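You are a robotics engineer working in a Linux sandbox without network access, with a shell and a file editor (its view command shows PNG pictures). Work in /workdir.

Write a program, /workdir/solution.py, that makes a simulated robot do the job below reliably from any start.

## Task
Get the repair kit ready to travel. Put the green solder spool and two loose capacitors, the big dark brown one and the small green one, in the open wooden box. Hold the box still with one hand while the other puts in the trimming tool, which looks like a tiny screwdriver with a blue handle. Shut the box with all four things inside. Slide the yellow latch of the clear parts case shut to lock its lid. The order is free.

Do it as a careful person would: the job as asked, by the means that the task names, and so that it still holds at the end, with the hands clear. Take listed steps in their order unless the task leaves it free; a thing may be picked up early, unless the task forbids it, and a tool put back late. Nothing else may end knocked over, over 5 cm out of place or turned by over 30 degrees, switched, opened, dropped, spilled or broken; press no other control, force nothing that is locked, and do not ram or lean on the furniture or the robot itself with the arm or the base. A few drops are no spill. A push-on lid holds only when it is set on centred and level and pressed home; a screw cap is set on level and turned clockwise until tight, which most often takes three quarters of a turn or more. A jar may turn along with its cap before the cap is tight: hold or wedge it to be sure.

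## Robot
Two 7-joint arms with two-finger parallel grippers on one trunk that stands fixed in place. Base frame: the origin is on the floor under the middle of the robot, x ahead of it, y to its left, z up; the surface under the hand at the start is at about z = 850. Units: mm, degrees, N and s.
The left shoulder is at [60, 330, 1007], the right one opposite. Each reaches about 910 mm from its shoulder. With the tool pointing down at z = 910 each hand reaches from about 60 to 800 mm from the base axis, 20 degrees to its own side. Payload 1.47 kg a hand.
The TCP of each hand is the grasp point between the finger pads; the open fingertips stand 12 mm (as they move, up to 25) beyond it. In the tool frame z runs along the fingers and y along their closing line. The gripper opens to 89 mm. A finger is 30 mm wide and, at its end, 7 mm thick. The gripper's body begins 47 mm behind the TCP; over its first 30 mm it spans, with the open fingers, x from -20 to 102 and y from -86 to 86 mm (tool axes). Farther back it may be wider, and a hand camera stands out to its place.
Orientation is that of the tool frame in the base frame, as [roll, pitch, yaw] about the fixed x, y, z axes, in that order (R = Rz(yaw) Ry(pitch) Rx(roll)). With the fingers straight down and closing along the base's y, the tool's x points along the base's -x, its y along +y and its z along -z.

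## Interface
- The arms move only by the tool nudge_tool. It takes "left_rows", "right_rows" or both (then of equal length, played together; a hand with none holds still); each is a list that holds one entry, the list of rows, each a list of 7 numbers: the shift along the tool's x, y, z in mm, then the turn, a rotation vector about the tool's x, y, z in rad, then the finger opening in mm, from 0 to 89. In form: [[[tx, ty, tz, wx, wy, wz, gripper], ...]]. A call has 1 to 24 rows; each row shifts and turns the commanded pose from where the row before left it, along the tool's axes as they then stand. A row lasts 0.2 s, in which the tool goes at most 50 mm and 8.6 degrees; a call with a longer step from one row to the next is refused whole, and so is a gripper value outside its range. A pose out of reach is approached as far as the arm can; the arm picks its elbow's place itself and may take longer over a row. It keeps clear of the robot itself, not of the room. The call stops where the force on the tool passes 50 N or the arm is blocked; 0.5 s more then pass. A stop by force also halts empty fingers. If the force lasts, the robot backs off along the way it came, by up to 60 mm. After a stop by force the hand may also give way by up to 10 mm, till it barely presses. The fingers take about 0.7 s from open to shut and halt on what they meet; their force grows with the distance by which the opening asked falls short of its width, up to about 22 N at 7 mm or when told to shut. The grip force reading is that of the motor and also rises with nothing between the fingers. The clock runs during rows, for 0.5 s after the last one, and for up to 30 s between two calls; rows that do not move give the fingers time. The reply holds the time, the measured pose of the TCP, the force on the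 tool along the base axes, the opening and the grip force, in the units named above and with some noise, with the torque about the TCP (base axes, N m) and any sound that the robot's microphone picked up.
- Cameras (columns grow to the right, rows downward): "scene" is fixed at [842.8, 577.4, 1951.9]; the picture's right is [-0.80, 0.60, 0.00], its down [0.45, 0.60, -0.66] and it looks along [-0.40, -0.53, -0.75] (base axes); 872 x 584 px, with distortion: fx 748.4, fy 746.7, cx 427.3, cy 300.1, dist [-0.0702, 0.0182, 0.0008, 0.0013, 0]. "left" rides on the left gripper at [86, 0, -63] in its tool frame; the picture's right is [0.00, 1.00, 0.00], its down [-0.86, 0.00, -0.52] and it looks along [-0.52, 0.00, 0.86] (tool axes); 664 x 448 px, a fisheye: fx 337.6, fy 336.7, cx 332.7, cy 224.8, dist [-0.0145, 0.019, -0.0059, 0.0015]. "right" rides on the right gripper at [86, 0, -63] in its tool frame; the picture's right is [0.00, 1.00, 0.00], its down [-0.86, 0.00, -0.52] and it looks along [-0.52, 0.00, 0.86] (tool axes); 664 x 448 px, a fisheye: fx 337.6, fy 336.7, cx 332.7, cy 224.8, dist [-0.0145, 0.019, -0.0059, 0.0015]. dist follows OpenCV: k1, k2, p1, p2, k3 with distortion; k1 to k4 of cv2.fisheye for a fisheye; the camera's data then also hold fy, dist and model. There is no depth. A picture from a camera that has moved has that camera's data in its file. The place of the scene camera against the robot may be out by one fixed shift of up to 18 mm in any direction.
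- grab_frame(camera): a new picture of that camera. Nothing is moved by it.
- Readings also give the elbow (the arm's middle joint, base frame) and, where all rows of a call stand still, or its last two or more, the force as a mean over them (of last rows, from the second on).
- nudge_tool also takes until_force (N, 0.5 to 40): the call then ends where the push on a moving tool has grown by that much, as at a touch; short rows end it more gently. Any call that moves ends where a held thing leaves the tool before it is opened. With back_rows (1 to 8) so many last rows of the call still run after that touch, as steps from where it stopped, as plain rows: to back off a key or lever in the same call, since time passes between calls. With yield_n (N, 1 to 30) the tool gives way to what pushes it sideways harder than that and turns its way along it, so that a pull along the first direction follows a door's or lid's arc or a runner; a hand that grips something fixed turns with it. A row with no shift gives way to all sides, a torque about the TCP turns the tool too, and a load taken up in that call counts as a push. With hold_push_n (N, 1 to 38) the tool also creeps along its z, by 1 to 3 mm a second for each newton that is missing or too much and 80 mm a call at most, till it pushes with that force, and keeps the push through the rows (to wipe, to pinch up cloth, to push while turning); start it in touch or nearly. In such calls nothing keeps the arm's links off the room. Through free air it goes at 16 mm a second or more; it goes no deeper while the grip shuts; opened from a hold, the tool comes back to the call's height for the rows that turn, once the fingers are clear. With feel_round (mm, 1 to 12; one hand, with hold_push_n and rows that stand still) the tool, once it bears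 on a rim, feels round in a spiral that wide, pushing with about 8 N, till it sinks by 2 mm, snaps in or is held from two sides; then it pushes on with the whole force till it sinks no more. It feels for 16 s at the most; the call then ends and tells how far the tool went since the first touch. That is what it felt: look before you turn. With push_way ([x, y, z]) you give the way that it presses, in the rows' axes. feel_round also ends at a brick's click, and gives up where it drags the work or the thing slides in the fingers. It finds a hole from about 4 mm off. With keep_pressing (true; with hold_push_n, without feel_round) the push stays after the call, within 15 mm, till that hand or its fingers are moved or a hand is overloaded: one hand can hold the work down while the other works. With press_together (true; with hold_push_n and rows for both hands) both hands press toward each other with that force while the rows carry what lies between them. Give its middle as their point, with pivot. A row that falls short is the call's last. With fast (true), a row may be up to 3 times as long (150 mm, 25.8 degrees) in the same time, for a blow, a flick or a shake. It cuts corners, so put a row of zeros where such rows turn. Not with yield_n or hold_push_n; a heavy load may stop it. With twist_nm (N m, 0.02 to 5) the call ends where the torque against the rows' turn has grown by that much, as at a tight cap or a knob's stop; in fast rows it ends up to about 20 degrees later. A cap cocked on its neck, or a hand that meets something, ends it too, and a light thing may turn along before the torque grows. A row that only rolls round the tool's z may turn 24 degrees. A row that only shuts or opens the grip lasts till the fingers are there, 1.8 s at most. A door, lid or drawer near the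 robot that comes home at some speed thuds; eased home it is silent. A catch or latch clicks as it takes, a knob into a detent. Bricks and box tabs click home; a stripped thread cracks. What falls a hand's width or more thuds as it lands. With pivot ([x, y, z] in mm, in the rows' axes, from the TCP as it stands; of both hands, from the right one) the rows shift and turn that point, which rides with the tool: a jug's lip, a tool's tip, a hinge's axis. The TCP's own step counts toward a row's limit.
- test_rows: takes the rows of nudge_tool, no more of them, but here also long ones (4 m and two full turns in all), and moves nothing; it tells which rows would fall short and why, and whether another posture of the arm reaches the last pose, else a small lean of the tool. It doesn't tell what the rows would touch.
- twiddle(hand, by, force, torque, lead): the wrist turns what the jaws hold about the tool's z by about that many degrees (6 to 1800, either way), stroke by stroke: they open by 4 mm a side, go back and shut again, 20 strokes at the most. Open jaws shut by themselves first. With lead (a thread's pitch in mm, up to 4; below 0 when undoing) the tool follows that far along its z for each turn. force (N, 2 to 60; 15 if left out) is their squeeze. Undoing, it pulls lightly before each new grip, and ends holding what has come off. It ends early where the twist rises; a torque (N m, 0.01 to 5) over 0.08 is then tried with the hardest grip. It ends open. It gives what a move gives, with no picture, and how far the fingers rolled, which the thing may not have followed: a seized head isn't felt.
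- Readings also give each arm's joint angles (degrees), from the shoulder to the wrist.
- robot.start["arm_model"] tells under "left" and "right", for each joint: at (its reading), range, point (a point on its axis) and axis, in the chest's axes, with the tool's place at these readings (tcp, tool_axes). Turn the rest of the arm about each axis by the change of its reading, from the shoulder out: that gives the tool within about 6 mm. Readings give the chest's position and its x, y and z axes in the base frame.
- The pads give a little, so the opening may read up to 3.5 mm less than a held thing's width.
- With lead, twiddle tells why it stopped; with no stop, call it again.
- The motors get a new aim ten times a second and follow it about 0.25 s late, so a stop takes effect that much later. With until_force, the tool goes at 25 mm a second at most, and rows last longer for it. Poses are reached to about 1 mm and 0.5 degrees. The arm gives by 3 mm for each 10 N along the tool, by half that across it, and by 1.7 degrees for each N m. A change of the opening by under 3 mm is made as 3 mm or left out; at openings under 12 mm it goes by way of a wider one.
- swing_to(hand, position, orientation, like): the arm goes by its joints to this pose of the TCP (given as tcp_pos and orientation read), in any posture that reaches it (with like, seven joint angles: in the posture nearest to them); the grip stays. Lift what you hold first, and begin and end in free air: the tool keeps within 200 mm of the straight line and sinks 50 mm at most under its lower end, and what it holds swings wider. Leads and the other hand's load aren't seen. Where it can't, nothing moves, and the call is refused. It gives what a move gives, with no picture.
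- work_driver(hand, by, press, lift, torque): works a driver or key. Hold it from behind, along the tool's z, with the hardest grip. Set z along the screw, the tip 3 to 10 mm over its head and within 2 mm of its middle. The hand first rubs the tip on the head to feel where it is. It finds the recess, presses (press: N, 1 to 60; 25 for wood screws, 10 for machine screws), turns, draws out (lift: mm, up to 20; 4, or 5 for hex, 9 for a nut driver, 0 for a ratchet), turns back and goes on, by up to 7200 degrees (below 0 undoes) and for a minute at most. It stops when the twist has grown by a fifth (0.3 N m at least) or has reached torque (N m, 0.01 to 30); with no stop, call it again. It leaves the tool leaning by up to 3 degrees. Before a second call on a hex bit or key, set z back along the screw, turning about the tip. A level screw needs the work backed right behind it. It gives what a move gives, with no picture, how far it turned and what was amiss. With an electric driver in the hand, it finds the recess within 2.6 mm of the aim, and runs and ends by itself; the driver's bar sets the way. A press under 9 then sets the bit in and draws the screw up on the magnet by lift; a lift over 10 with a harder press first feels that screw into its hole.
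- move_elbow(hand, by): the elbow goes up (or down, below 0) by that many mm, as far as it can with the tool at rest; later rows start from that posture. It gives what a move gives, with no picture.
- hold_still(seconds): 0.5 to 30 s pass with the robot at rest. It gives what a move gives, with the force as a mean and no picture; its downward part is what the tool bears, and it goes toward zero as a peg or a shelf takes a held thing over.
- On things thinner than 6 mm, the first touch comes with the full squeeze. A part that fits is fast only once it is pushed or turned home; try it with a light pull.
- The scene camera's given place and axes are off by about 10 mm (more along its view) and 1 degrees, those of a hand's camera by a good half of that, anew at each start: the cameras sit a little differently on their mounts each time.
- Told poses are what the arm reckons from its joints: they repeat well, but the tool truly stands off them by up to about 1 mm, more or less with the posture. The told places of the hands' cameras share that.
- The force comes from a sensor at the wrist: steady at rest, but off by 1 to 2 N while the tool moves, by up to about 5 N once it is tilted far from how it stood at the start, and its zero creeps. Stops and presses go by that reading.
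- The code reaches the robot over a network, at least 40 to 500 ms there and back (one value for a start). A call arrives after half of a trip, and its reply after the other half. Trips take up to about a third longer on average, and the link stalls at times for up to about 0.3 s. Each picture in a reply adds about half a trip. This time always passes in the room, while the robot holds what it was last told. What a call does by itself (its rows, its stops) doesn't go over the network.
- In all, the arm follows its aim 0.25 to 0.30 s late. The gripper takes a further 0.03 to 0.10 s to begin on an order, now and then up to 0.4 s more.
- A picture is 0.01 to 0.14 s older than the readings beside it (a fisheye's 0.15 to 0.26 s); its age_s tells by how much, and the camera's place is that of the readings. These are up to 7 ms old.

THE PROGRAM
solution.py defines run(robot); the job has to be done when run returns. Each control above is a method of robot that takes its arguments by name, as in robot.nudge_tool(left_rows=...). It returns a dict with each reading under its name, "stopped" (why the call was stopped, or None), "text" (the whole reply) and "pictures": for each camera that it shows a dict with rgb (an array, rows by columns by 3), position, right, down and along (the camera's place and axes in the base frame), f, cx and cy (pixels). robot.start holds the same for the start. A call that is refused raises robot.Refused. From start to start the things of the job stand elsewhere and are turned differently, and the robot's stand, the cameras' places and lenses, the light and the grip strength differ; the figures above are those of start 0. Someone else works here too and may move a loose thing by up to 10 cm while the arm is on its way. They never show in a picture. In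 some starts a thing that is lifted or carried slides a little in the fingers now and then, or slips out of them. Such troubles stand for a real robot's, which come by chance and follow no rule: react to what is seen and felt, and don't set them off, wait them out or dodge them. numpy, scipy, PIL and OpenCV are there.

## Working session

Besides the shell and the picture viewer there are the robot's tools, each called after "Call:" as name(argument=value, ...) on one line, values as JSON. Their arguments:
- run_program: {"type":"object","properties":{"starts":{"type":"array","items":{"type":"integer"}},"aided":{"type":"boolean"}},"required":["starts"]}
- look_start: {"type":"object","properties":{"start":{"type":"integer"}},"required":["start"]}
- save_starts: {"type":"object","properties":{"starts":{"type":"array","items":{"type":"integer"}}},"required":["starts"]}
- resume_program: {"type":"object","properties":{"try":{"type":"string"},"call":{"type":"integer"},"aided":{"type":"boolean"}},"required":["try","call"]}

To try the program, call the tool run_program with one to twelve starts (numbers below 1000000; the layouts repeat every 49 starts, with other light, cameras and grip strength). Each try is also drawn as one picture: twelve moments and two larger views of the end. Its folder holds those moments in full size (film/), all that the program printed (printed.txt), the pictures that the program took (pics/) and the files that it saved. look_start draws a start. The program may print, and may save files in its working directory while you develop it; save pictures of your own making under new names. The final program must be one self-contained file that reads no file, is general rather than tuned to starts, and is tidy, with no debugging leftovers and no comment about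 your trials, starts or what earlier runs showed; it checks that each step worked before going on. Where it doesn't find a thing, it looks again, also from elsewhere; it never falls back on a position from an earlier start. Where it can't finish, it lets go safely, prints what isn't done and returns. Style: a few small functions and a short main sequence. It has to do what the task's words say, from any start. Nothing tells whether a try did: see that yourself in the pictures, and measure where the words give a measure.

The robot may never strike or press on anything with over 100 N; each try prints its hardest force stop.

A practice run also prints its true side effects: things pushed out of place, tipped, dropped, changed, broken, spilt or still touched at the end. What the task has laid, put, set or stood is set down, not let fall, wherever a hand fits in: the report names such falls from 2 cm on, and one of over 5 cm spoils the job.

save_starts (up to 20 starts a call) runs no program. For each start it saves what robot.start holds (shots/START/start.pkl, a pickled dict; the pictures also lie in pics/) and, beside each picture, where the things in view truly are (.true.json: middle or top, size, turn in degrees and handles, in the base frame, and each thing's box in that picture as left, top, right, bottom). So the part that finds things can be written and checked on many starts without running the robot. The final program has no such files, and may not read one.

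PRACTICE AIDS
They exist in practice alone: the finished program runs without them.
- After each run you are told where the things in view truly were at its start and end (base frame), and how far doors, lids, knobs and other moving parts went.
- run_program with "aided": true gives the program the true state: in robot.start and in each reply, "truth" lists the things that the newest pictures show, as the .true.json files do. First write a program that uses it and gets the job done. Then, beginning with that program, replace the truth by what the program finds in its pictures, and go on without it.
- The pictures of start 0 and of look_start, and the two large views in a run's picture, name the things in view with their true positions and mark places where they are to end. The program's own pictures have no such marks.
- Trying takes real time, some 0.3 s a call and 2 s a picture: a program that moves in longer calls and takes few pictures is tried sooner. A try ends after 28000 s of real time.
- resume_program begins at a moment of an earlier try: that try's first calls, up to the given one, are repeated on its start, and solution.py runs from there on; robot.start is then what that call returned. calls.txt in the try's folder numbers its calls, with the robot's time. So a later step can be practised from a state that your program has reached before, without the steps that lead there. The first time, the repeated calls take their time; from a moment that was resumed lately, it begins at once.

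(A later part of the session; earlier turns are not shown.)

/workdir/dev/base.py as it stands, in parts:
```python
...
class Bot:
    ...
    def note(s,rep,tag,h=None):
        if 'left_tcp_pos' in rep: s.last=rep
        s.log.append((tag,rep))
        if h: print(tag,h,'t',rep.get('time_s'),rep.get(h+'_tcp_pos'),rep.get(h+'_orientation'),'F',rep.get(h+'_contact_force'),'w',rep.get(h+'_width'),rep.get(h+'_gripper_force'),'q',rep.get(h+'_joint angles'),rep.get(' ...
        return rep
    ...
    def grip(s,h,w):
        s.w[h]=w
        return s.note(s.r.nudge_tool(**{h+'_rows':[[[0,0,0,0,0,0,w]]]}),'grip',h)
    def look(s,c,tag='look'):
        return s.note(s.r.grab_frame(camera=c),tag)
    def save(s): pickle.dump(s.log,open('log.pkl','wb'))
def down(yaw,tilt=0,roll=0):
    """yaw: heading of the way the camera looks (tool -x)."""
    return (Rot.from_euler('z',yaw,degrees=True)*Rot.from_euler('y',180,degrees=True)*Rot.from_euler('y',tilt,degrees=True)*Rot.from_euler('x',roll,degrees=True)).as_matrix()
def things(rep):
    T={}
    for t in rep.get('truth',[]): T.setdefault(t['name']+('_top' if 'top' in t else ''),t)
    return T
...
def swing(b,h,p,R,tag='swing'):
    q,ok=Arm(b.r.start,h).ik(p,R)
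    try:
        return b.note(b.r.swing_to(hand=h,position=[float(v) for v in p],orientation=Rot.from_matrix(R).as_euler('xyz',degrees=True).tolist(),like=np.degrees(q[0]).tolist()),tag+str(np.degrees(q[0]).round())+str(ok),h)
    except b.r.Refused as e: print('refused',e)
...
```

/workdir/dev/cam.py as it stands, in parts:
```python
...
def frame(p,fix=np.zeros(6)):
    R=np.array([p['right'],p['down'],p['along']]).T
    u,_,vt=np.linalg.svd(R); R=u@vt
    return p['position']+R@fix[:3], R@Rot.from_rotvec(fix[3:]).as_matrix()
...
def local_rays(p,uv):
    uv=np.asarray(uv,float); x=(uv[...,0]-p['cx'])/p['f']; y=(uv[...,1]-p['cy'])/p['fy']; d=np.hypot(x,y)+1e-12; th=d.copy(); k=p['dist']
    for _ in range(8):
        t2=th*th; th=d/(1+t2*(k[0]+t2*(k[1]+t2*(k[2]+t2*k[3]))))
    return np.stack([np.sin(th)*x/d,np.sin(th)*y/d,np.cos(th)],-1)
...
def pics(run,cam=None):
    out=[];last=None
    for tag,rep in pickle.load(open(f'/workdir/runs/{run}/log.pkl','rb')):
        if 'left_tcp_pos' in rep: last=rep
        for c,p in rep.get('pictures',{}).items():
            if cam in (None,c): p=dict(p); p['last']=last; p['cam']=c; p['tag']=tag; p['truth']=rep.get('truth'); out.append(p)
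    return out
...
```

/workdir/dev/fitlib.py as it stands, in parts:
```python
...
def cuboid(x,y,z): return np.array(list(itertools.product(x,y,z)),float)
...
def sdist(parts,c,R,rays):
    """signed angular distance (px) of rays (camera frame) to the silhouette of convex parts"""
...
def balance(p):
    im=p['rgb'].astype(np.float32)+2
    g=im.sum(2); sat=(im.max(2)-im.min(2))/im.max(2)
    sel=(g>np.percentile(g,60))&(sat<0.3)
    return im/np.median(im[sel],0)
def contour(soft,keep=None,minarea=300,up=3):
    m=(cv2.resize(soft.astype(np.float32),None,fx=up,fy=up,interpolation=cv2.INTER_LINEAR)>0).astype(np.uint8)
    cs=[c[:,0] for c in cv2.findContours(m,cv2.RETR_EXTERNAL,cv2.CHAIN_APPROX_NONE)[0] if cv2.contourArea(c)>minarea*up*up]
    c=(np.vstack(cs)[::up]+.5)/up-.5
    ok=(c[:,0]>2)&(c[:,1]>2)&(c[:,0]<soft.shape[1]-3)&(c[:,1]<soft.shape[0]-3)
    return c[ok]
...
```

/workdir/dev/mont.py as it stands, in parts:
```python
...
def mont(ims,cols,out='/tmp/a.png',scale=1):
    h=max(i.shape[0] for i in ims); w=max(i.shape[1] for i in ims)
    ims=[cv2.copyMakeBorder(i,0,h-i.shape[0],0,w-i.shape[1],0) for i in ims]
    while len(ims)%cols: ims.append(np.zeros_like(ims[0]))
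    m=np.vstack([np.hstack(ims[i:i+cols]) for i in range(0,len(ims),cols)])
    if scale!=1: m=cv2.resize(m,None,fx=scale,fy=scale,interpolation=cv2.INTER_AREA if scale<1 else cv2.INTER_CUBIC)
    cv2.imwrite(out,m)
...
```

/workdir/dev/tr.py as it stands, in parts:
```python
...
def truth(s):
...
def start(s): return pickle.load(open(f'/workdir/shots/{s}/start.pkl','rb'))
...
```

Call:
run_program(starts=[0], aided=true)

```text
start 0: the program ran to its end; ended at 52 s after 44 calls; force stops 0; side effects: none; picture: runs/008_start0/film.png
truly, at the start (base frame, mm): solder spool middle [502.0, -281.0, 861.0], turned -26.0 degrees; wooden box top [327.0, 164.0, 860.0], turned 118.0 degrees; 4700 microfarad radial capacitor middle [347.0, -290.0, 859.0], turned -46.0 degrees; wooden box middle [327.0, 164.0, 873.0], turned 118.0 degrees; 470 microfarad 50 volt radial capacitor middle [385.0, -97.0, 856.0], turned 144.0 degrees; trimming tool middle [293.0, -282.0, 854.0], turned -109.0 degrees; wooden box lid middle [357.0, 108.0, 942.0], turned to 105.0 degrees (shut 0.0, open 105.0); case latch middle [674.0, -299.0, 907.0], slid to 0.0 (shut 12.0, open 0.0); empty label core middle [400.0, -410.0, 863.0], turned -90.0 degrees; film capacitor middle [586.0, -244.0, 854.0], turned -136.0 degrees; 1000 microfarad axial capacitor middle [573.0, -169.0, 857.0], turned -26.0 degrees; film capacitor middle [593.0, -277.0, 854.0], turned -3.0 degrees; 1000 microfarad axial capacitor middle [550.0, -134.0, 857.0], turned -14.0 degrees; 680 microfarad radial capacitor middle [551.0, -390.0, 856.0], turned -95.0 degrees; 1000 microfarad axial capacitor middle [592.0, -185.0, 860.0], turned 46.0 degrees; 680 microfarad radial capacitor middle [567.0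, -382.0, 856.0], turned -82.0 degrees
truly, at the end (base frame, mm): solder spool middle [502.0, -281.0, 861.0], turned -26.0 degrees; wooden box top [328.0, 162.0, 860.0], turned 117.0 degrees; 4700 microfarad radial capacitor middle [347.0, -290.0, 859.0], turned -46.0 degrees; wooden box middle [328.0, 162.0, 873.0], turned 117.0 degrees; 470 microfarad 50 volt radial capacitor middle [385.0, -97.0, 856.0], turned 144.0 degrees; trimming tool middle [293.0, -282.0, 854.0], turned -109.0 degrees; wooden box lid middle [328.0, 163.0, 900.0], turned to -0.0 degrees (shut 0.0, open 105.0); case latch middle [692.0, -303.0, 907.0], slid to 12.5 (shut 12.0, open 0.0); dipped capacitor middle [707.0, -350.0, 865.0], turned 81.0 degrees; film capacitor middle [640.0, -304.0, 861.0], turned -180.0 degrees; film capacitor middle [668.0, -301.0, 854.0], turned 74.0 degrees; film capacitor middle [648.0, -300.0, 854.0], turned 166.0 degrees; film capacitor middle [665.0, -268.0, 854.0], turned 86.0 degrees; film capacitor middle [632.0, -268.0, 861.0], turned 123.0 degrees; film capacitor middle [648.0, -271.0, 854.0], turned -93.0 degrees; film capacitor middle [619.0, -324.0, 861.0], turned 150.0 degrees
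truly, parts that move: wooden box lid turns from 0 (shut) to 105 (open) degrees: 105 at the start, -0 to 105 on the way, -0 at the end; case latch slides from 12 (shut) to 0 (open) mm: 0 at the start, 0 to 12.5 on the way, 12.5 at the end
```

```bash
cd /workdir/runs; d=$(ls -d * | tail -1); echo $d; grep -e '>>' -e refus $d/out.txt | cut -c1-260; ls $d/pics | grep png | tr '\n' ' '
```

```text
008_start0
   >> [673.7, -299.4, 936.0] F [-0.3, -0.2, 0.6] stopped in row 6 (right hand): the force on the tool changed by as much as was asked; the commanded pose now lies on the row's line, as far along as the tool got lid 105.0 box [327.0, 164.0, 873.0] 118.0 latch 0
   >> [675.0, -299.6, 935.6] F [-0.7, -0.7, 12.1] None lid 105.0 box [327.0, 164.0, 873.0] 118.0 latch 1.9 [675.0, -299.0, 907.0] []
   >> [677.1, -300.2, 935.6] F [-1.6, -0.8, 12.1] None lid 105.0 box [327.0, 164.0, 873.0] 118.0 latch 4.0 [677.0, -300.0, 907.0] []
   >> [679.1, -300.5, 935.6] F [-2.0, -1.0, 12.8] None lid 105.0 box [327.0, 164.0, 873.0] 118.0 latch 6.2 [680.0, -301.0, 907.0] []
   >> [681.3, -300.9, 935.8] F [-1.5, -1.0, 12.2] None lid 105.0 box [327.0, 164.0, 873.0] 118.0 latch 8.2 [681.0, -301.0, 907.0] []
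   >> [682.9, -301.6, 935.6] F [-1.6, -0.7, 11.8] None lid 105.0 box [327.0, 164.0, 873.0] 118.0 latch 10.1 [683.0, -301.0, 907.0] []
   >> [685.0, -301.9, 935.6] F [-1.6, -0.8, 12.2] None lid 105.0 box [327.0, 164.0, 873.0] 118.0 latch 11.8 [685.0, -302.0, 907.0] []
   >> [685.7, -301.9, 935.7] F [-3.7, -0.7, 11.8] None lid 105.0 box [327.0, 164.0, 873.0] 118.0 latch 12.5 [686.0, -302.0, 907.0] []
   >> [687.4, -302.0, 935.7] F [-4.2, 0.3, 11.7] None lid 105.0 box [327.0, 164.0, 873.0] 118.0 latch 12.5 [688.0, -302.0, 907.0] []
   >> [689.4, -302.2, 935.6] F [-4.8, -0.2, 12.9] None lid 105.0 box [327.0, 164.0, 873.0] 118.0 latch 12.5 [689.0, -302.0, 907.0] []
   >> [691.9, -302.9, 935.9] F [-3.5, 0.4, 12.3] None lid 105.0 box [327.0, 164.0, 873.0] 118.0 latch 12.5 [692.0, -303.0, 907.0] []
   >> [683.3, -302.7, 980.9] F [0.0, -0.2, 0.3] None lid 105.0 box [327.0, 164.0, 873.0] 118.0 latch 12.5 [692.0, -303.0, 907.0] []
   >> [382.1, 124.6, 1007.0] F [0.0, 0.5, 0.2] None lid 101.6 box [327.0, 164.0, 873.0] 118.0 latch 12.5 [692.0, -303.0, 907.0] []
   >> [372.5, 140.9, 1005.9] F [0.4, 0.0, 0.3] None lid 90.6 box [327.0, 164.0, 873.0] 118.0 latch 12.5 [692.0, -303.0, 907.0] []
   >> [364.7, 156.8, 1003.5] F [0.5, 0.2, 0.3] None lid 80.2 box [327.0, 164.0, 873.0] 118.0 latch 12.5 [692.0, -303.0, 907.0] []
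   >> [356.8, 170.3, 997.5] F [0.6, 0.3, 0.3] None lid 58.6 box [327.0, 164.0, 873.0] 118.0 latch 12.5 [692.0, -303.0, 907.0] []
   >> [350.1, 183.4, 990.2] F [0.9, 0.6, 0.7] None lid 48.4 box [327.0, 164.0, 873.0] 118.0 latch 12.5 [692.0, -303.0, 907.0] []
   >> [344.4, 194.9, 979.8] F [1.1, 0.3, 0.2] None lid 37.9 box [327.0, 164.0, 873.0] 118.0 latch 12.5 [692.0, -303.0, 907.0] []
   >> [338.5, 204.5, 967.9] F [0.7, 0.4, 0.2] None lid 27.1 box [327.0, 164.0, 873.0] 118.0 latch 12.5 [692.0, -303.0, 907.0] []
   >> [335.5, 210.3, 955.4] F [1.6, -0.1, 0.5] None lid 18.3 box [327.0, 164.0, 873.0] 118.0 latch 12.5 [692.0, -303.0, 907.0] []
   >> [334.4, 215.1, 946.4] F [1.2, 0.3, 0.4] None lid 11.5 box [327.0, 164.0, 873.0] 118.0 latch 12.5 [692.0, -303.0, 907.0] []
   >> [331.8, 215.6, 938.1] F [0.9, 0.4, 0.3] None lid 6.2 box [327.0, 163.0, 873.0] 118.0 latch 12.5 [692.0, -303.0, 907.0] []
   >> [332.6, 217.2, 931.9] F [0.9, 0.1, 0.5] None lid -0.0 box [328.0, 162.0, 873.0] 117.0 latch 12.5 [692.0, -303.0, 907.0] ['heard: thud']
   >> [332.3, 217.3, 925.7] F [1.1, -0.1, 0.2] None lid -0.0 box [328.0, 162.0, 873.0] 117.0 latch 12.5 [692.0, -303.0, 907.0] []
   >> [332.1, 218.2, 920.9] F [1.4, 0.0, 0.2] None lid -0.0 box [328.0, 162.0, 873.0] 117.0 latch 12.5 [692.0, -303.0, 907.0] []
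   >> [331.7, 217.4, 914.5] F [1.2, -0.2, 0.5] None lid -0.0 box [328.0, 162.0, 873.0] 117.0 latch 12.5 [692.0, -303.0, 907.0] []
   >> [324.7, 230.1, 915.0] F [1.2, -0.1, 0.4] None lid -0.0 box [328.0, 162.0, 873.0] 117.0 latch 12.5 [692.0, -303.0, 907.0] []
   >> [317.2, 244.2, 984.8] F [1.0, -0.4, 0.2] None lid -0.0 box [328.0, 162.0, 873.0] 117.0 latch 12.5 [692.0, -303.0, 907.0] []
000_left.png 000_right.png 000_scene.png 003_right.png 019_right.png 021_right.png 022_scene.png 026_left.png 032_left.png 036_left.png 042_left.png 047_left.png 052_left.png 
```

```bash
cd /workdir/dev; python3 - <<'E'
from fitlib import *; from mont import mont; from tr import *
def g(im): return (255*(im/255.)**0.5).astype(np.uint8)[...,::-1]
L=pics('008_start0','left')
mont([cv2.resize(g(p['rgb'])[170:420,170:480],None,fx=1.7,fy=1.7,interpolation=cv2.INTER_CUBIC) for p in L],3)
E
```

```text
(no output)
```

View /tmp/a.png

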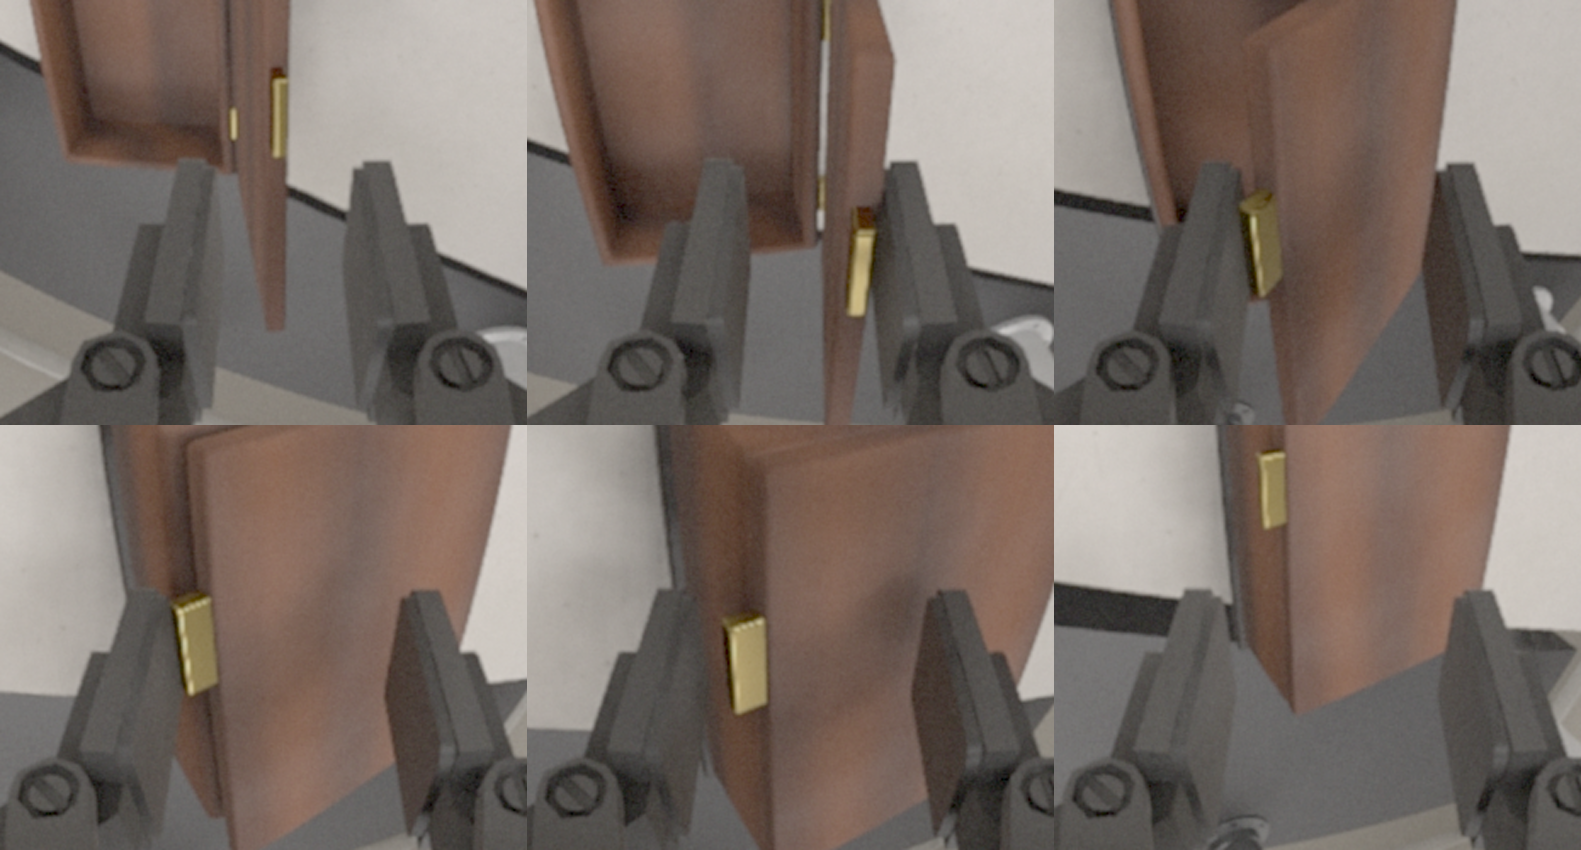

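```bash
cd /workdir
cd dev; cat > fing.py <<'E'
from fitlib import *; from tr import *; from mont import mont
np.set_printoptions(precision=2,suppress=True,linewidth=170)
c0=np.array([86,0,-63.]); a=np.arctan2(.5161,.8565); R0=np.array([[0,1,0],[-np.cos(a),0,-np.sin(a)],[-np.sin(a),0,np.cos(a)]]).T
def tip(w): return -29.9+55*np.sqrt(1-((w-18)/110)**2)
def prism(xs,yz): return np.array([[x,y,z] for x in xs for y,z in yz],float)
def ring(c,r,n=12,ph=0): t=np.arange(n)*2*np.pi/n+ph; return np.c_[c[0]+r*np.cos(t),c[1]+r*np.sin(t)]
def fparts(d,w):
    pw,pt,pl,ch,bw,bt,b0,kw,ky,kz,kr,dy,dz,qy,qz=d
    pad=np.array([[s*x,y,z] for s in(-1,1) for y in(0,pt) for x,z in[(pw-ch,0),(pw,-ch),(pw,-pl+ch),(pw-ch,-pl)]])+[0,dy,dz]
    back=cuboid([-bw,bw],[5,bt],[-45,-b0])
    kn=prism([-kw,kw],np.vstack([ring((ky,-kz),kr),ring((qy-w/2,qz-tip(w)),kr)]))
    return [(v+[0,w/2,tip(w)])*[1,s,1] for v in(pad,back,kn) for s in(1,-1)]
def mount(f): return c0+R0@f[:3],R0@Rot.from_rotvec(f[3:]).as_matrix()
def dark(P):
    g=np.max([cv2.GaussianBlur(balance(p).mean(2),(0,0),.6) for p in P],0)
    return g
def fcont(g,th=.5):
    s=th-g; s[:235]=-1; s[:,:70]=-1; s[:,-70:]=-1
    c=contour(s,minarea=2000); return c[(c[:,0]>73)&(c[:,0]<590)&(c[:,1]>238)]
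if __name__=='__main__':
    F=pickle.load(open('fix0.pkl','rb'))
    L=pics('004_start0','left')+[start(0)['pictures']['left']]+pics('006_start0','left')
    R4=pics('004_start0','right')
    D=[(L,'left',88.8),(pics('008_start0','left')[-1:],'left',44.),(R4[:5],'right',88.8),(R4[7:8],'right',30.0),(R4[5:6],'right',49.9)]
    G=[dark(P) for P,_,_ in D]; C=[fcont(g) for g in G]
    d=np.array([16,7,41,1.5,9,13,9,14,11,46,6,0,0,20,-76.])
    ims=[]
    for (P,h,w),g,c in zip(D,G,C):
        e=sdist(fparts(d,w),*mount(F[h]),local_rays(P[0],c))
        im=cv2.resize(cv2.cvtColor((np.clip(g,0,1)**.6*255).astype(np.uint8),cv2.COLOR_GRAY2BGR),None,fx=2,fy=2,interpolation=cv2.INTER_CUBIC)
        uv=np.mgrid[:896,:1328][::-1].transpose(1,2,0)/2-.25
        sd=sdist(fparts(d,w),*mount(F[h]),local_rays(P[0],uv[480:].reshape(-1,2))).reshape(416,1328)
        im=im[480:]; im[abs(sd)<.3]=(0,0,255); ims.append(im)
    mont([ims[i] for i in(0,2,3)],1)
E
python3 fing.py
```

```text
(no output)
```

View /tmp/a.png

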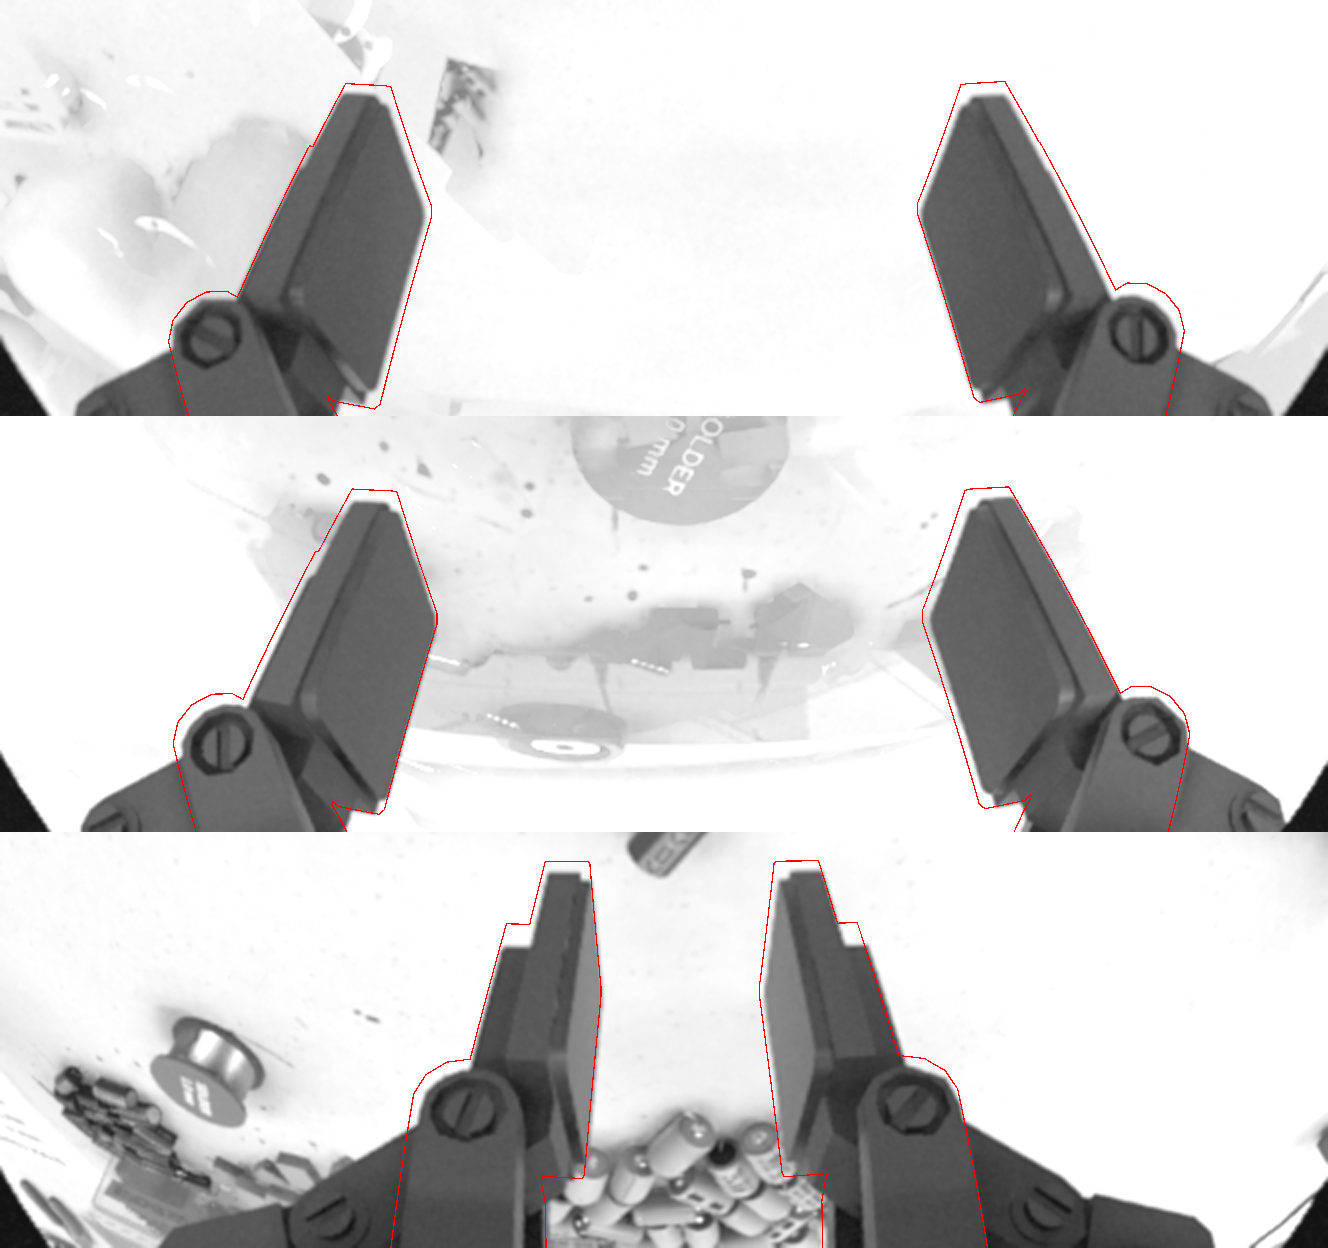

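```bash
cd /workdir; cat dev/base.py > solution.py; cat >> solution.py <<'E'
def run(robot):
    import sys; sys.stdout=open('out.txt','w',buffering=1)
    b=Bot(robot); T=things(robot.start); b.note(robot.start,'start')
    c=np.array(T['wooden box']['centre']); c[2]=850
    for h,side in(('right',-1),('left',1)):
        o='left' if h=='right' else 'right'
        swing(b,o,[330,-side*420,1150],down(180))
        az=np.degrees(np.arctan2(c[1]-330*side,c[0]-60))
        for k,(dy,tilt,z,back) in enumerate([(-30,0,230,60),(-110,15,260,0),(-200,25,200,-60),(-280,0,200,60)]):
            yaw=az-side*dy; R=down(yaw,tilt)
            swing(b,h,c+[0,0,z]-back*np.array([np.cos(np.radians(yaw)),np.sin(np.radians(yaw)),0])*0.5,R); robot.hold_still(seconds=0.5); b.look(h,'box')
        swing(b,h,[420,side*330,1050],down(90*side))
        for w in(89,50,20):
            b.grip(h,w); b.look(h,'fing')
        b.grip(h,89)
    b.save()
E
```

```text
(no output)
```

Call:
run_program(starts=[5,6,7,16], aided=true)

```text
start 5: the program ran to its end; ended at 62 s after 42 calls; force stops 0; side effects: none; picture: runs/009_start5/film.png
truly, at the start (base frame, mm): solder spool middle [317.0, -132.0, 861.0], turned -15.0 degrees; wooden box top [306.0, 13.0, 860.0], turned -13.0 degrees; 4700 microfarad radial capacitor middle [271.0, 138.0, 859.0], turned -110.0 degrees; wooden box middle [306.0, 13.0, 873.0], turned -13.0 degrees; 470 microfarad 50 volt radial capacitor middle [277.0, -282.0, 856.0], turned -170.0 degrees; trimming tool middle [430.0, -362.0, 854.0], turned -127.0 degrees; wooden box lid middle [244.0, 27.0, 942.0], turned to 105.0 degrees (shut 0.0, open 105.0); case latch middle [624.0, -249.0, 907.0], slid to 0.0 (shut 12.0, open 0.0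); 1000 microfarad axial capacitor middle [478.0, -15.0, 862.0], turned 22.0 degrees; 1000 microfarad axial capacitor middle [510.0, 3.0, 858.0], turned 33.0 degrees; 1000 microfarad axial capacitor middle [489.0, -28.0, 857.0], turned -160.0 degrees; 1000 microfarad axial capacitor middle [475.0, -48.0, 857.0], turned -27.0 degrees; 1000 microfarad axial capacitor middle [521.0, -11.0, 857.0], turned 30.0 degrees; 1000 microfarad axial capacitor middle [511.0, -38.0, 857.0], turned 44.0 degrees; 1000 microfarad axial capacitor middle [542.0, 26.0, 860.0], turned 29.0 degrees; 1000 microfarad axial capacitor middle [545.0, 0.0, 858.0], turned -20.0 degrees
truly, at the end (base frame, mm): solder spool middle [317.0, -132.0, 861.0], turned -15.0 degrees; wooden box top [306.0, 13.0, 860.0], turned -13.0 degrees; 4700 microfarad radial capacitor middle [271.0, 138.0, 859.0], turned -110.0 degrees; wooden box middle [306.0, 13.0, 873.0], turned -13.0 degrees; 470 microfarad 50 volt radial capacitor middle [277.0, -282.0, 856.0], turned -170.0 degrees; trimming tool middle [430.0, -362.0, 854.0], turned -127.0 degrees; wooden box lid middle [244.0, 27.0, 942.0], turned to 105.0 degrees (shut 0.0, open 105.0); case latch middle [624.0, -249.0, 907.0], slid to 0.0 (shut 12.0, open 0.0); tester switch middle [505.0, 487.0, 908.0], slid to 0.0 (shut 0.0, open 14.0); tester start key middle [508.0, 535.0, 902.0], slid to -0.0 (shut 0.0, open 2.0); tester dial middle [568.0, 525.0, 909.0], turned to 0.0 degrees (shut 0.0, open 120.0); empty label core middle [350.0, -360.0, 863.0], turned -90.0 degrees; capacitor tester middle [560.0, 560.0, 900.0], turned -90.0 degrees; tester cover middle [514.0, 622.0, 920.0], turned to -0.0 degrees (shut 0.0, open 100.0); 680 microfarad radial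 capacitor middle [497.0, -361.0, 856.0], turned 121.0 degrees; 680 microfarad radial capacitor middle [511.0, -347.0, 858.0], turned 98.0 degrees
truly, parts that move: wooden box lid turns from 0 (shut) to 105 (open) degrees: 105 at the start, 105 to 105 on the way, 105 at the end; case latch slides from 12 (shut) to 0 (open) mm: 0 at the start, 0 to 0 on the way, 0 at the end; tester switch slides from 0 (shut) to 14 (open) mm: 0 at the start, 0 to 0 on the way, 0 at the end; tester start key slides from 0 (shut) to 2 (open) mm: -0 at the start, -0 to -0 on the way, -0 at the end; tester dial turns from 0 (shut) to 120 (open) degrees: 0 at the start, 0 to 0 on the way, 0 at the end; tester cover turns from 0 (shut) to 100 (open) degrees: -0 at the start, -0 to -0 on the way, -0 at the end

start 6: the program ran to its end; ended at 56 s after 42 calls; force stops 0; side effects: none; picture: runs/009_start6/film.png
truly, at the start (base frame, mm): solder spool middle [402.0, -17.0, 861.0], turned -106.0 degrees; wooden box top [355.0, 106.0, 860.0], turned 119.0 degrees; 4700 microfarad radial capacitor middle [332.0, -187.0, 859.0], turned -108.0 degrees; wooden box middle [355.0, 106.0, 873.0], turned 119.0 degrees; 470 microfarad 50 volt radial capacitor middle [362.0, -125.0, 856.0], turned 124.0 degrees; trimming tool middle [388.0, -256.0, 854.0], turned 174.0 degrees; wooden box lid middle [386.0, 50.0, 942.0], turned to 105.0 degrees (shut 0.0, open 105.0); case latch middle [624.0, -249.0, 907.0], slid to 0.0 (shut 12.0, open 0.0); film capacitor middle [536.0, -194.0, 854.0], turned -136.0 degrees; film capacitor middle [543.0, -227.0, 854.0], turned -3.0 degrees; film capacitor middle [570.0, -244.0, 861.0], turned -109.0 degrees; 680 microfarad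 radial capacitor middle [517.0, -332.0, 856.0], turned -82.0 degrees; 680 microfarad radial capacitor middle [501.0, -340.0, 856.0], turned -95.0 degrees; film capacitor middle [554.0, -247.0, 854.0], turned 40.0 degrees; film capacitor middle [556.0, -199.0, 854.0], turned 67.0 degrees; film capacitor middle [570.0, -274.0, 861.0], turned 150.0 degrees
truly, at the end (base frame, mm): solder spool middle [402.0, -17.0, 861.0], turned -106.0 degrees; wooden box top [355.0, 106.0, 860.0], turned 119.0 degrees; 4700 microfarad radial capacitor middle [332.0, -187.0, 859.0], turned -108.0 degrees; wooden box middle [355.0, 106.0, 873.0], turned 119.0 degrees; 470 microfarad 50 volt radial capacitor middle [362.0, -125.0, 856.0], turned 124.0 degrees; trimming tool middle [388.0, -256.0, 854.0], turned 174.0 degrees; wooden box lid middle [386.0, 50.0, 942.0], turned to 105.0 degrees (shut 0.0, open 105.0); case latch middle [624.0, -249.0, 907.0], slid to 0.0 (shut 12.0, open 0.0); tester switch middle [505.0, 487.0, 908.0], slid to 0.0 (shut 0.0, open 14.0); tester start key middle [508.0, 535.0, 902.0], slid to -0.0 (shut 0.0, open 2.0); tester dial middle [568.0, 525.0, 909.0], turned to 0.0 degrees (shut 0.0, open 120.0); empty label core middle [350.0, -360.0, 863.0], turned -90.0 degrees; capacitor tester middle [560.0, 560.0, 900.0], turned -90.0 degrees; tester cover middle [514.0, 622.0, 920.0], turned to -0.0 degrees (shut 0.0, open 100.0); 680 microfarad radial capacitor middle [497.0, -361.0, 856.0], turned 121.0 degrees; 680 microfarad radial capacitor middle [511.0, -347.0, 858.0], turned 98.0 degrees
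truly, parts that move: wooden box lid turns from 0 (shut) to 105 (open) degrees: 105 at the start, 105 to 105 on the way, 105 at the end; case latch slides from 12 (shut) to 0 (open) mm: 0 at the start, 0 to 0 on the way, 0 at the end; tester switch slides from 0 (shut) to 14 (open) mm: 0 at the start, 0 to 0 on the way, 0 at the end; tester start key slides from 0 (shut) to 2 (open) mm: -0 at the start, -0 to -0 on the way, -0 at the end; tester dial turns from 0 (shut) to 120 (open) degrees: 0 at the start, 0 to 0 on the way, 0 at the end; tester cover turns from 0 (shut) to 100 (open) degrees: -0 at the start, -0 to -0 on the way, -0 at the end

start 7: the program ran to its end; ended at 63 s after 42 calls; force stops 0; side effects: none; picture: runs/009_start7/film.png
truly, at the start (base frame, mm): solder spool middle [406.0, -175.0, 861.0], turned 110.0 degrees; wooden box top [353.0, 33.0, 860.0], turned 58.0 degrees; 4700 microfarad radial capacitor middle [424.0, -110.0, 859.0], turned -77.0 degrees; wooden box middle [353.0, 33.0, 873.0], turned 58.0 degrees; 470 microfarad 50 volt radial capacitor middle [245.0, -382.0, 856.0], turned 13.0 degrees; trimming tool middle [344.0, -269.0, 854.0], turned -24.0 degrees; wooden box lid middle [319.0, -21.0, 942.0], turned to 105.0 degrees (shut 0.0, open 105.0); case latch middle [624.0, -299.0, 907.0], slid to 0.0 (shut 12.0, open 0.0); 1000 microfarad axial capacitor middle [510.0, -47.0, 858.0], turned 33.0 degrees; 1000 microfarad axial capacitor middle [478.0, -65.0, 862.0], turned 22.0 degrees; 1000 microfarad axial capacitor middle [542.0, -24.0, 860.0], turned 29.0 degrees; 1000 microfarad axial capacitor middle [521.0, -61.0, 857.0], turned 30.0 degrees; 1000 microfarad axial capacitor middle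 [489.0, -78.0, 857.0], turned -160.0 degrees; 1000 microfarad axial capacitor middle [545.0, -50.0, 858.0], turned -20.0 degrees; 1000 microfarad axial capacitor middle [534.0, -72.0, 857.0], turned -146.0 degrees; 1000 microfarad axial capacitor middle [571.0, -36.0, 858.0], turned 23.0 degrees
truly, at the end (base frame, mm): solder spool middle [406.0, -175.0, 861.0], turned 110.0 degrees; wooden box top [353.0, 33.0, 860.0], turned 58.0 degrees; 4700 microfarad radial capacitor middle [424.0, -110.0, 859.0], turned -77.0 degrees; wooden box middle [353.0, 33.0, 873.0], turned 58.0 degrees; 470 microfarad 50 volt radial capacitor middle [245.0, -382.0, 856.0], turned 13.0 degrees; trimming tool middle [344.0, -269.0, 854.0], turned -24.0 degrees; wooden box lid middle [319.0, -21.0, 942.0], turned to 105.0 degrees (shut 0.0, open 105.0); case latch middle [624.0, -299.0, 907.0], slid to 0.0 (shut 12.0, open 0.0); tester switch middle [505.0, 437.0, 908.0], slid to 0.0 (shut 0.0, open 14.0); tester start key middle [508.0, 485.0, 902.0], slid to -0.0 (shut 0.0, open 2.0); tester dial middle [568.0, 475.0, 909.0], turned to 0.0 degrees (shut 0.0, open 120.0); empty label core middle [350.0, -410.0, 863.0], turned -90.0 degrees; capacitor tester middle [560.0, 510.0, 900.0], turned -90.0 degrees; tester cover middle [514.0, 572.0, 920.0], turned to -0.0 degrees (shut 0.0, open 100.0); 680 microfarad radial capacitor middle [497.0, -411.0, 856.0], turned 121.0 degrees; 680 microfarad radial capacitor middle [501.0, -390.0, 856.0], turned -95.0 degrees
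truly, parts that move: wooden box lid turns from 0 (shut) to 105 (open) degrees: 105 at the start, 105 to 105 on the way, 105 at the end; case latch slides from 12 (shut) to 0 (open) mm: 0 at the start, 0 to 0 on the way, 0 at the end; tester switch slides from 0 (shut) to 14 (open) mm: 0 at the start, 0 to 0 on the way, 0 at the end; tester start key slides from 0 (shut) to 2 (open) mm: -0 at the start, -0 to -0 on the way, -0 at the end; tester cover turns from 0 (shut) to 100 (open) degrees: -0 at the start, -0 to -0 on the way, -0 at the end; tester dial turns from 0 (shut) to 120 (open) degrees: 0 at the start, 0 to 0 on the way, 0 at the end

start 16: the program ran to its end; ended at 78 s after 42 calls; force stops 0; side effects: none; picture: runs/009_start16/film.png
truly, at the start (base frame, mm): solder spool middle [385.0, -144.0, 861.0], turned 139.0 degrees; wooden box top [298.0, 89.0, 860.0], turned 153.0 degrees; 4700 microfarad radial capacitor middle [376.0, -209.0, 859.0], turned 166.0 degrees; wooden box middle [298.0, 89.0, 873.0], turned 153.0 degrees; 470 microfarad 50 volt radial capacitor middle [235.0, -228.0, 856.0], turned 132.0 degrees; trimming tool middle [330.0, -217.0, 854.0], turned -89.0 degrees; wooden box lid middle [355.0, 60.0, 942.0], turned to 105.0 degrees (shut 0.0, open 105.0); case latch middle [624.0, -249.0, 907.0], slid to 0.0 (shut 12.0, open 0.0); empty label core middle [350.0, -360.0, 863.0], turned -90.0 degrees; 680 microfarad radial capacitor middle [501.0, -340.0, 856.0], turned -95.0 degrees; 1000 microfarad axial capacitor middle [478.0, -15.0, 862.0], turned 22.0 degrees; 680 microfarad radial capacitor middle [517.0, -332.0, 856.0], turned -82.0 degrees; 1000 microfarad axial capacitor middle [510.0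, 3.0, 858.0], turned 33.0 degrees; 1000 microfarad axial capacitor middle [489.0, -28.0, 857.0], turned -160.0 degrees; 680 microfarad radial capacitor middle [511.0, -347.0, 858.0], turned 98.0 degrees; 1000 microfarad axial capacitor middle [475.0, -48.0, 857.0], turned -27.0 degrees
truly, at the end (base frame, mm): solder spool middle [385.0, -144.0, 861.0], turned 139.0 degrees; wooden box top [298.0, 89.0, 860.0], turned 153.0 degrees; 4700 microfarad radial capacitor middle [376.0, -209.0, 859.0], turned 166.0 degrees; wooden box middle [298.0, 89.0, 873.0], turned 153.0 degrees; 470 microfarad 50 volt radial capacitor middle [235.0, -228.0, 856.0], turned 132.0 degrees; trimming tool middle [330.0, -217.0, 854.0], turned -89.0 degrees; wooden box lid middle [355.0, 60.0, 942.0], turned to 105.0 degrees (shut 0.0, open 105.0); case latch middle [624.0, -249.0, 907.0], slid to 0.0 (shut 12.0, open 0.0); tester switch middle [505.0, 487.0, 908.0], slid to 0.0 (shut 0.0, open 14.0); tester start key middle [508.0, 535.0, 902.0], slid to -0.0 (shut 0.0, open 2.0); tester dial middle [568.0, 525.0, 909.0], turned to 0.0 degrees (shut 0.0, open 120.0); empty label core middle [350.0, -360.0, 863.0], turned -90.0 degrees; capacitor tester middle [560.0, 560.0, 900.0], turned -90.0 degrees; tester cover middle [514.0, 622.0, 920.0], turned to -0.0 degrees (shut 0.0, open 100.0); 680 microfarad radial capacitor middle [497.0, -361.0, 856.0], turned 121.0 degrees; 680 microfarad radial capacitor middle [511.0, -347.0, 858.0], turned 98.0 degrees
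truly, parts that move: wooden box lid turns from 0 (shut) to 105 (open) degrees: 105 at the start, 105 to 105 on the way, 105 at the end; case latch slides from 12 (shut) to 0 (open) mm: 0 at the start, 0 to 0 on the way, 0 at the end; tester switch slides from 0 (shut) to 14 (open) mm: 0 at the start, 0 to 0 on the way, 0 at the end; tester start key slides from 0 (shut) to 2 (open) mm: -0 at the start, -0 to -0 on the way, -0 at the end; tester dial turns from 0 (shut) to 120 (open) degrees: 0 at the start, 0 to 0 on the way, 0 at the end; tester cover turns from 0 (shut) to 100 (open) degrees: -0 at the start, -0 to -0 on the way, -0 at the end
```

```bash
cd /workdir
cd dev; grep -h refus ../runs/009_*/out.txt | cut -c1-250; cat > gt.py <<'E'
from fing import *
def brown(p):
    b=balance(p); b=cv2.GaussianBlur(b,(0,0),0.7)
    return np.minimum((b[...,0]-b[...,1])/(b.sum(2)+.1)-0.075, 0.6-b.mean(2))
def bparts(pose,d):
    bx,by,z0,l0,l1,ly,t0,t1=d
    body=cuboid([-bx,bx],[-by,by],[z0,46]); lid=cuboid([l0,l1],[-ly,ly],[t0,t1])@ry(-105).T+[-48,0,46]
    return [v@rz(pose[2]).T+[pose[0],pose[1],850] for v in(body,lid)]
S=np.array([1,1,1,.01,.01,.01])
sets=[]
for s in(5,6,7,16):
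    t=truth(s)['wooden box']; pose=np.r_[t['centre'][:2],t['yaw']]
    for h in('left','right'):
        P=pics(f'009_start{s}',h); B=[]; Fg=[]
        for p in P:
            if p['tag'] in('box','start'):
                try: c=contour(brown(p),minarea=1500)[::6]
                except ValueError: continue
                r=local_rays(p,c); r=r[abs(sdist(bparts(pose,[45.6,70.8,6,4.5,96,70.5,.3,5.5]),*frame(p),r))<20]; B.append((p,r))
            else:
                g=dark([p]); c=fcont(g); Fg.append((p,p['last'][h+'_width'],c,g))
        sets.append((s,h,pose,B,Fg))
if __name__=='__main__':
    mont([cv2.cvtColor((np.clip(Fg[k][3],0,1)**.6*255).astype(np.uint8),cv2.COLOR_GRAY2BGR)[220:] for s,h,pose,B,Fg in sets[:4] for k in (0,2)],2,scale=.8)
    def res(x):
        r=[]
        for i,(s,h,pose,B,Fg) in enumerate(sets):
            y=x[8+10*i:18+10*i]
            r+=[sdist(bparts(pose+y[7:],x[:8]),*frame(p,y[:6]*S),rays)-y[6] for p,rays in B]+[y[:6]/[6,6,6,1,1,1],y[7:]*2]
        return np.concatenate(r)
    x=np.r_[45.6,70.8,6,4.5,96,70.5,.3,5.5,np.zeros(80)]
    for fs in(6,2,.7): o=least_squares(res,x,loss='cauchy',f_scale=fs,max_nfev=12); x=o.x
    print(x[:8],np.median(abs(o.fun))); print(x[8:].reshape(8,10)); pickle.dump(x,open('gt.pkl','wb'))
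E
time python3 gt.py
```

```text
[46.98 72.05  5.09  3.25 96.63 71.79  0.04  6.39] 0.3607055839708728
[[ -2.6    4.77  -4.61   0.02   0.91  -2.35  -1.13  -0.6   -0.48   0.85]
 [ -2.68  -4.64  -3.27  -0.66   0.07  -0.13  -1.11   0.75  -0.07   0.4 ]
 [ -2.25 -11.13 -14.75  -1.16   0.64  -0.07  -1.67   1.09  -0.23   0.05]
 [  4.16   1.01  -8.37   0.13  -0.21  -0.02  -1.41   0.5   -0.99  -0.28]
 [ -0.82  -3.93   3.18  -0.79   0.77  -0.73  -1.59   0.68   0.05  -0.17]
 [ -2.84  -9.79  -2.03  -0.92  -0.61  -0.92  -0.99   0.41  -0.62  -0.22]
 [  4.97  -9.89   7.31   0.02   0.9    0.83  -1.79   0.37   0.06  -0.  ]
 [ -0.22   8.71  -7.48  -1.63  -0.35   0.29  -1.75  -1.13   0.16  -0.04]]
real	0m52.916s
user	0m56.502s
sys	0m0.700s
```

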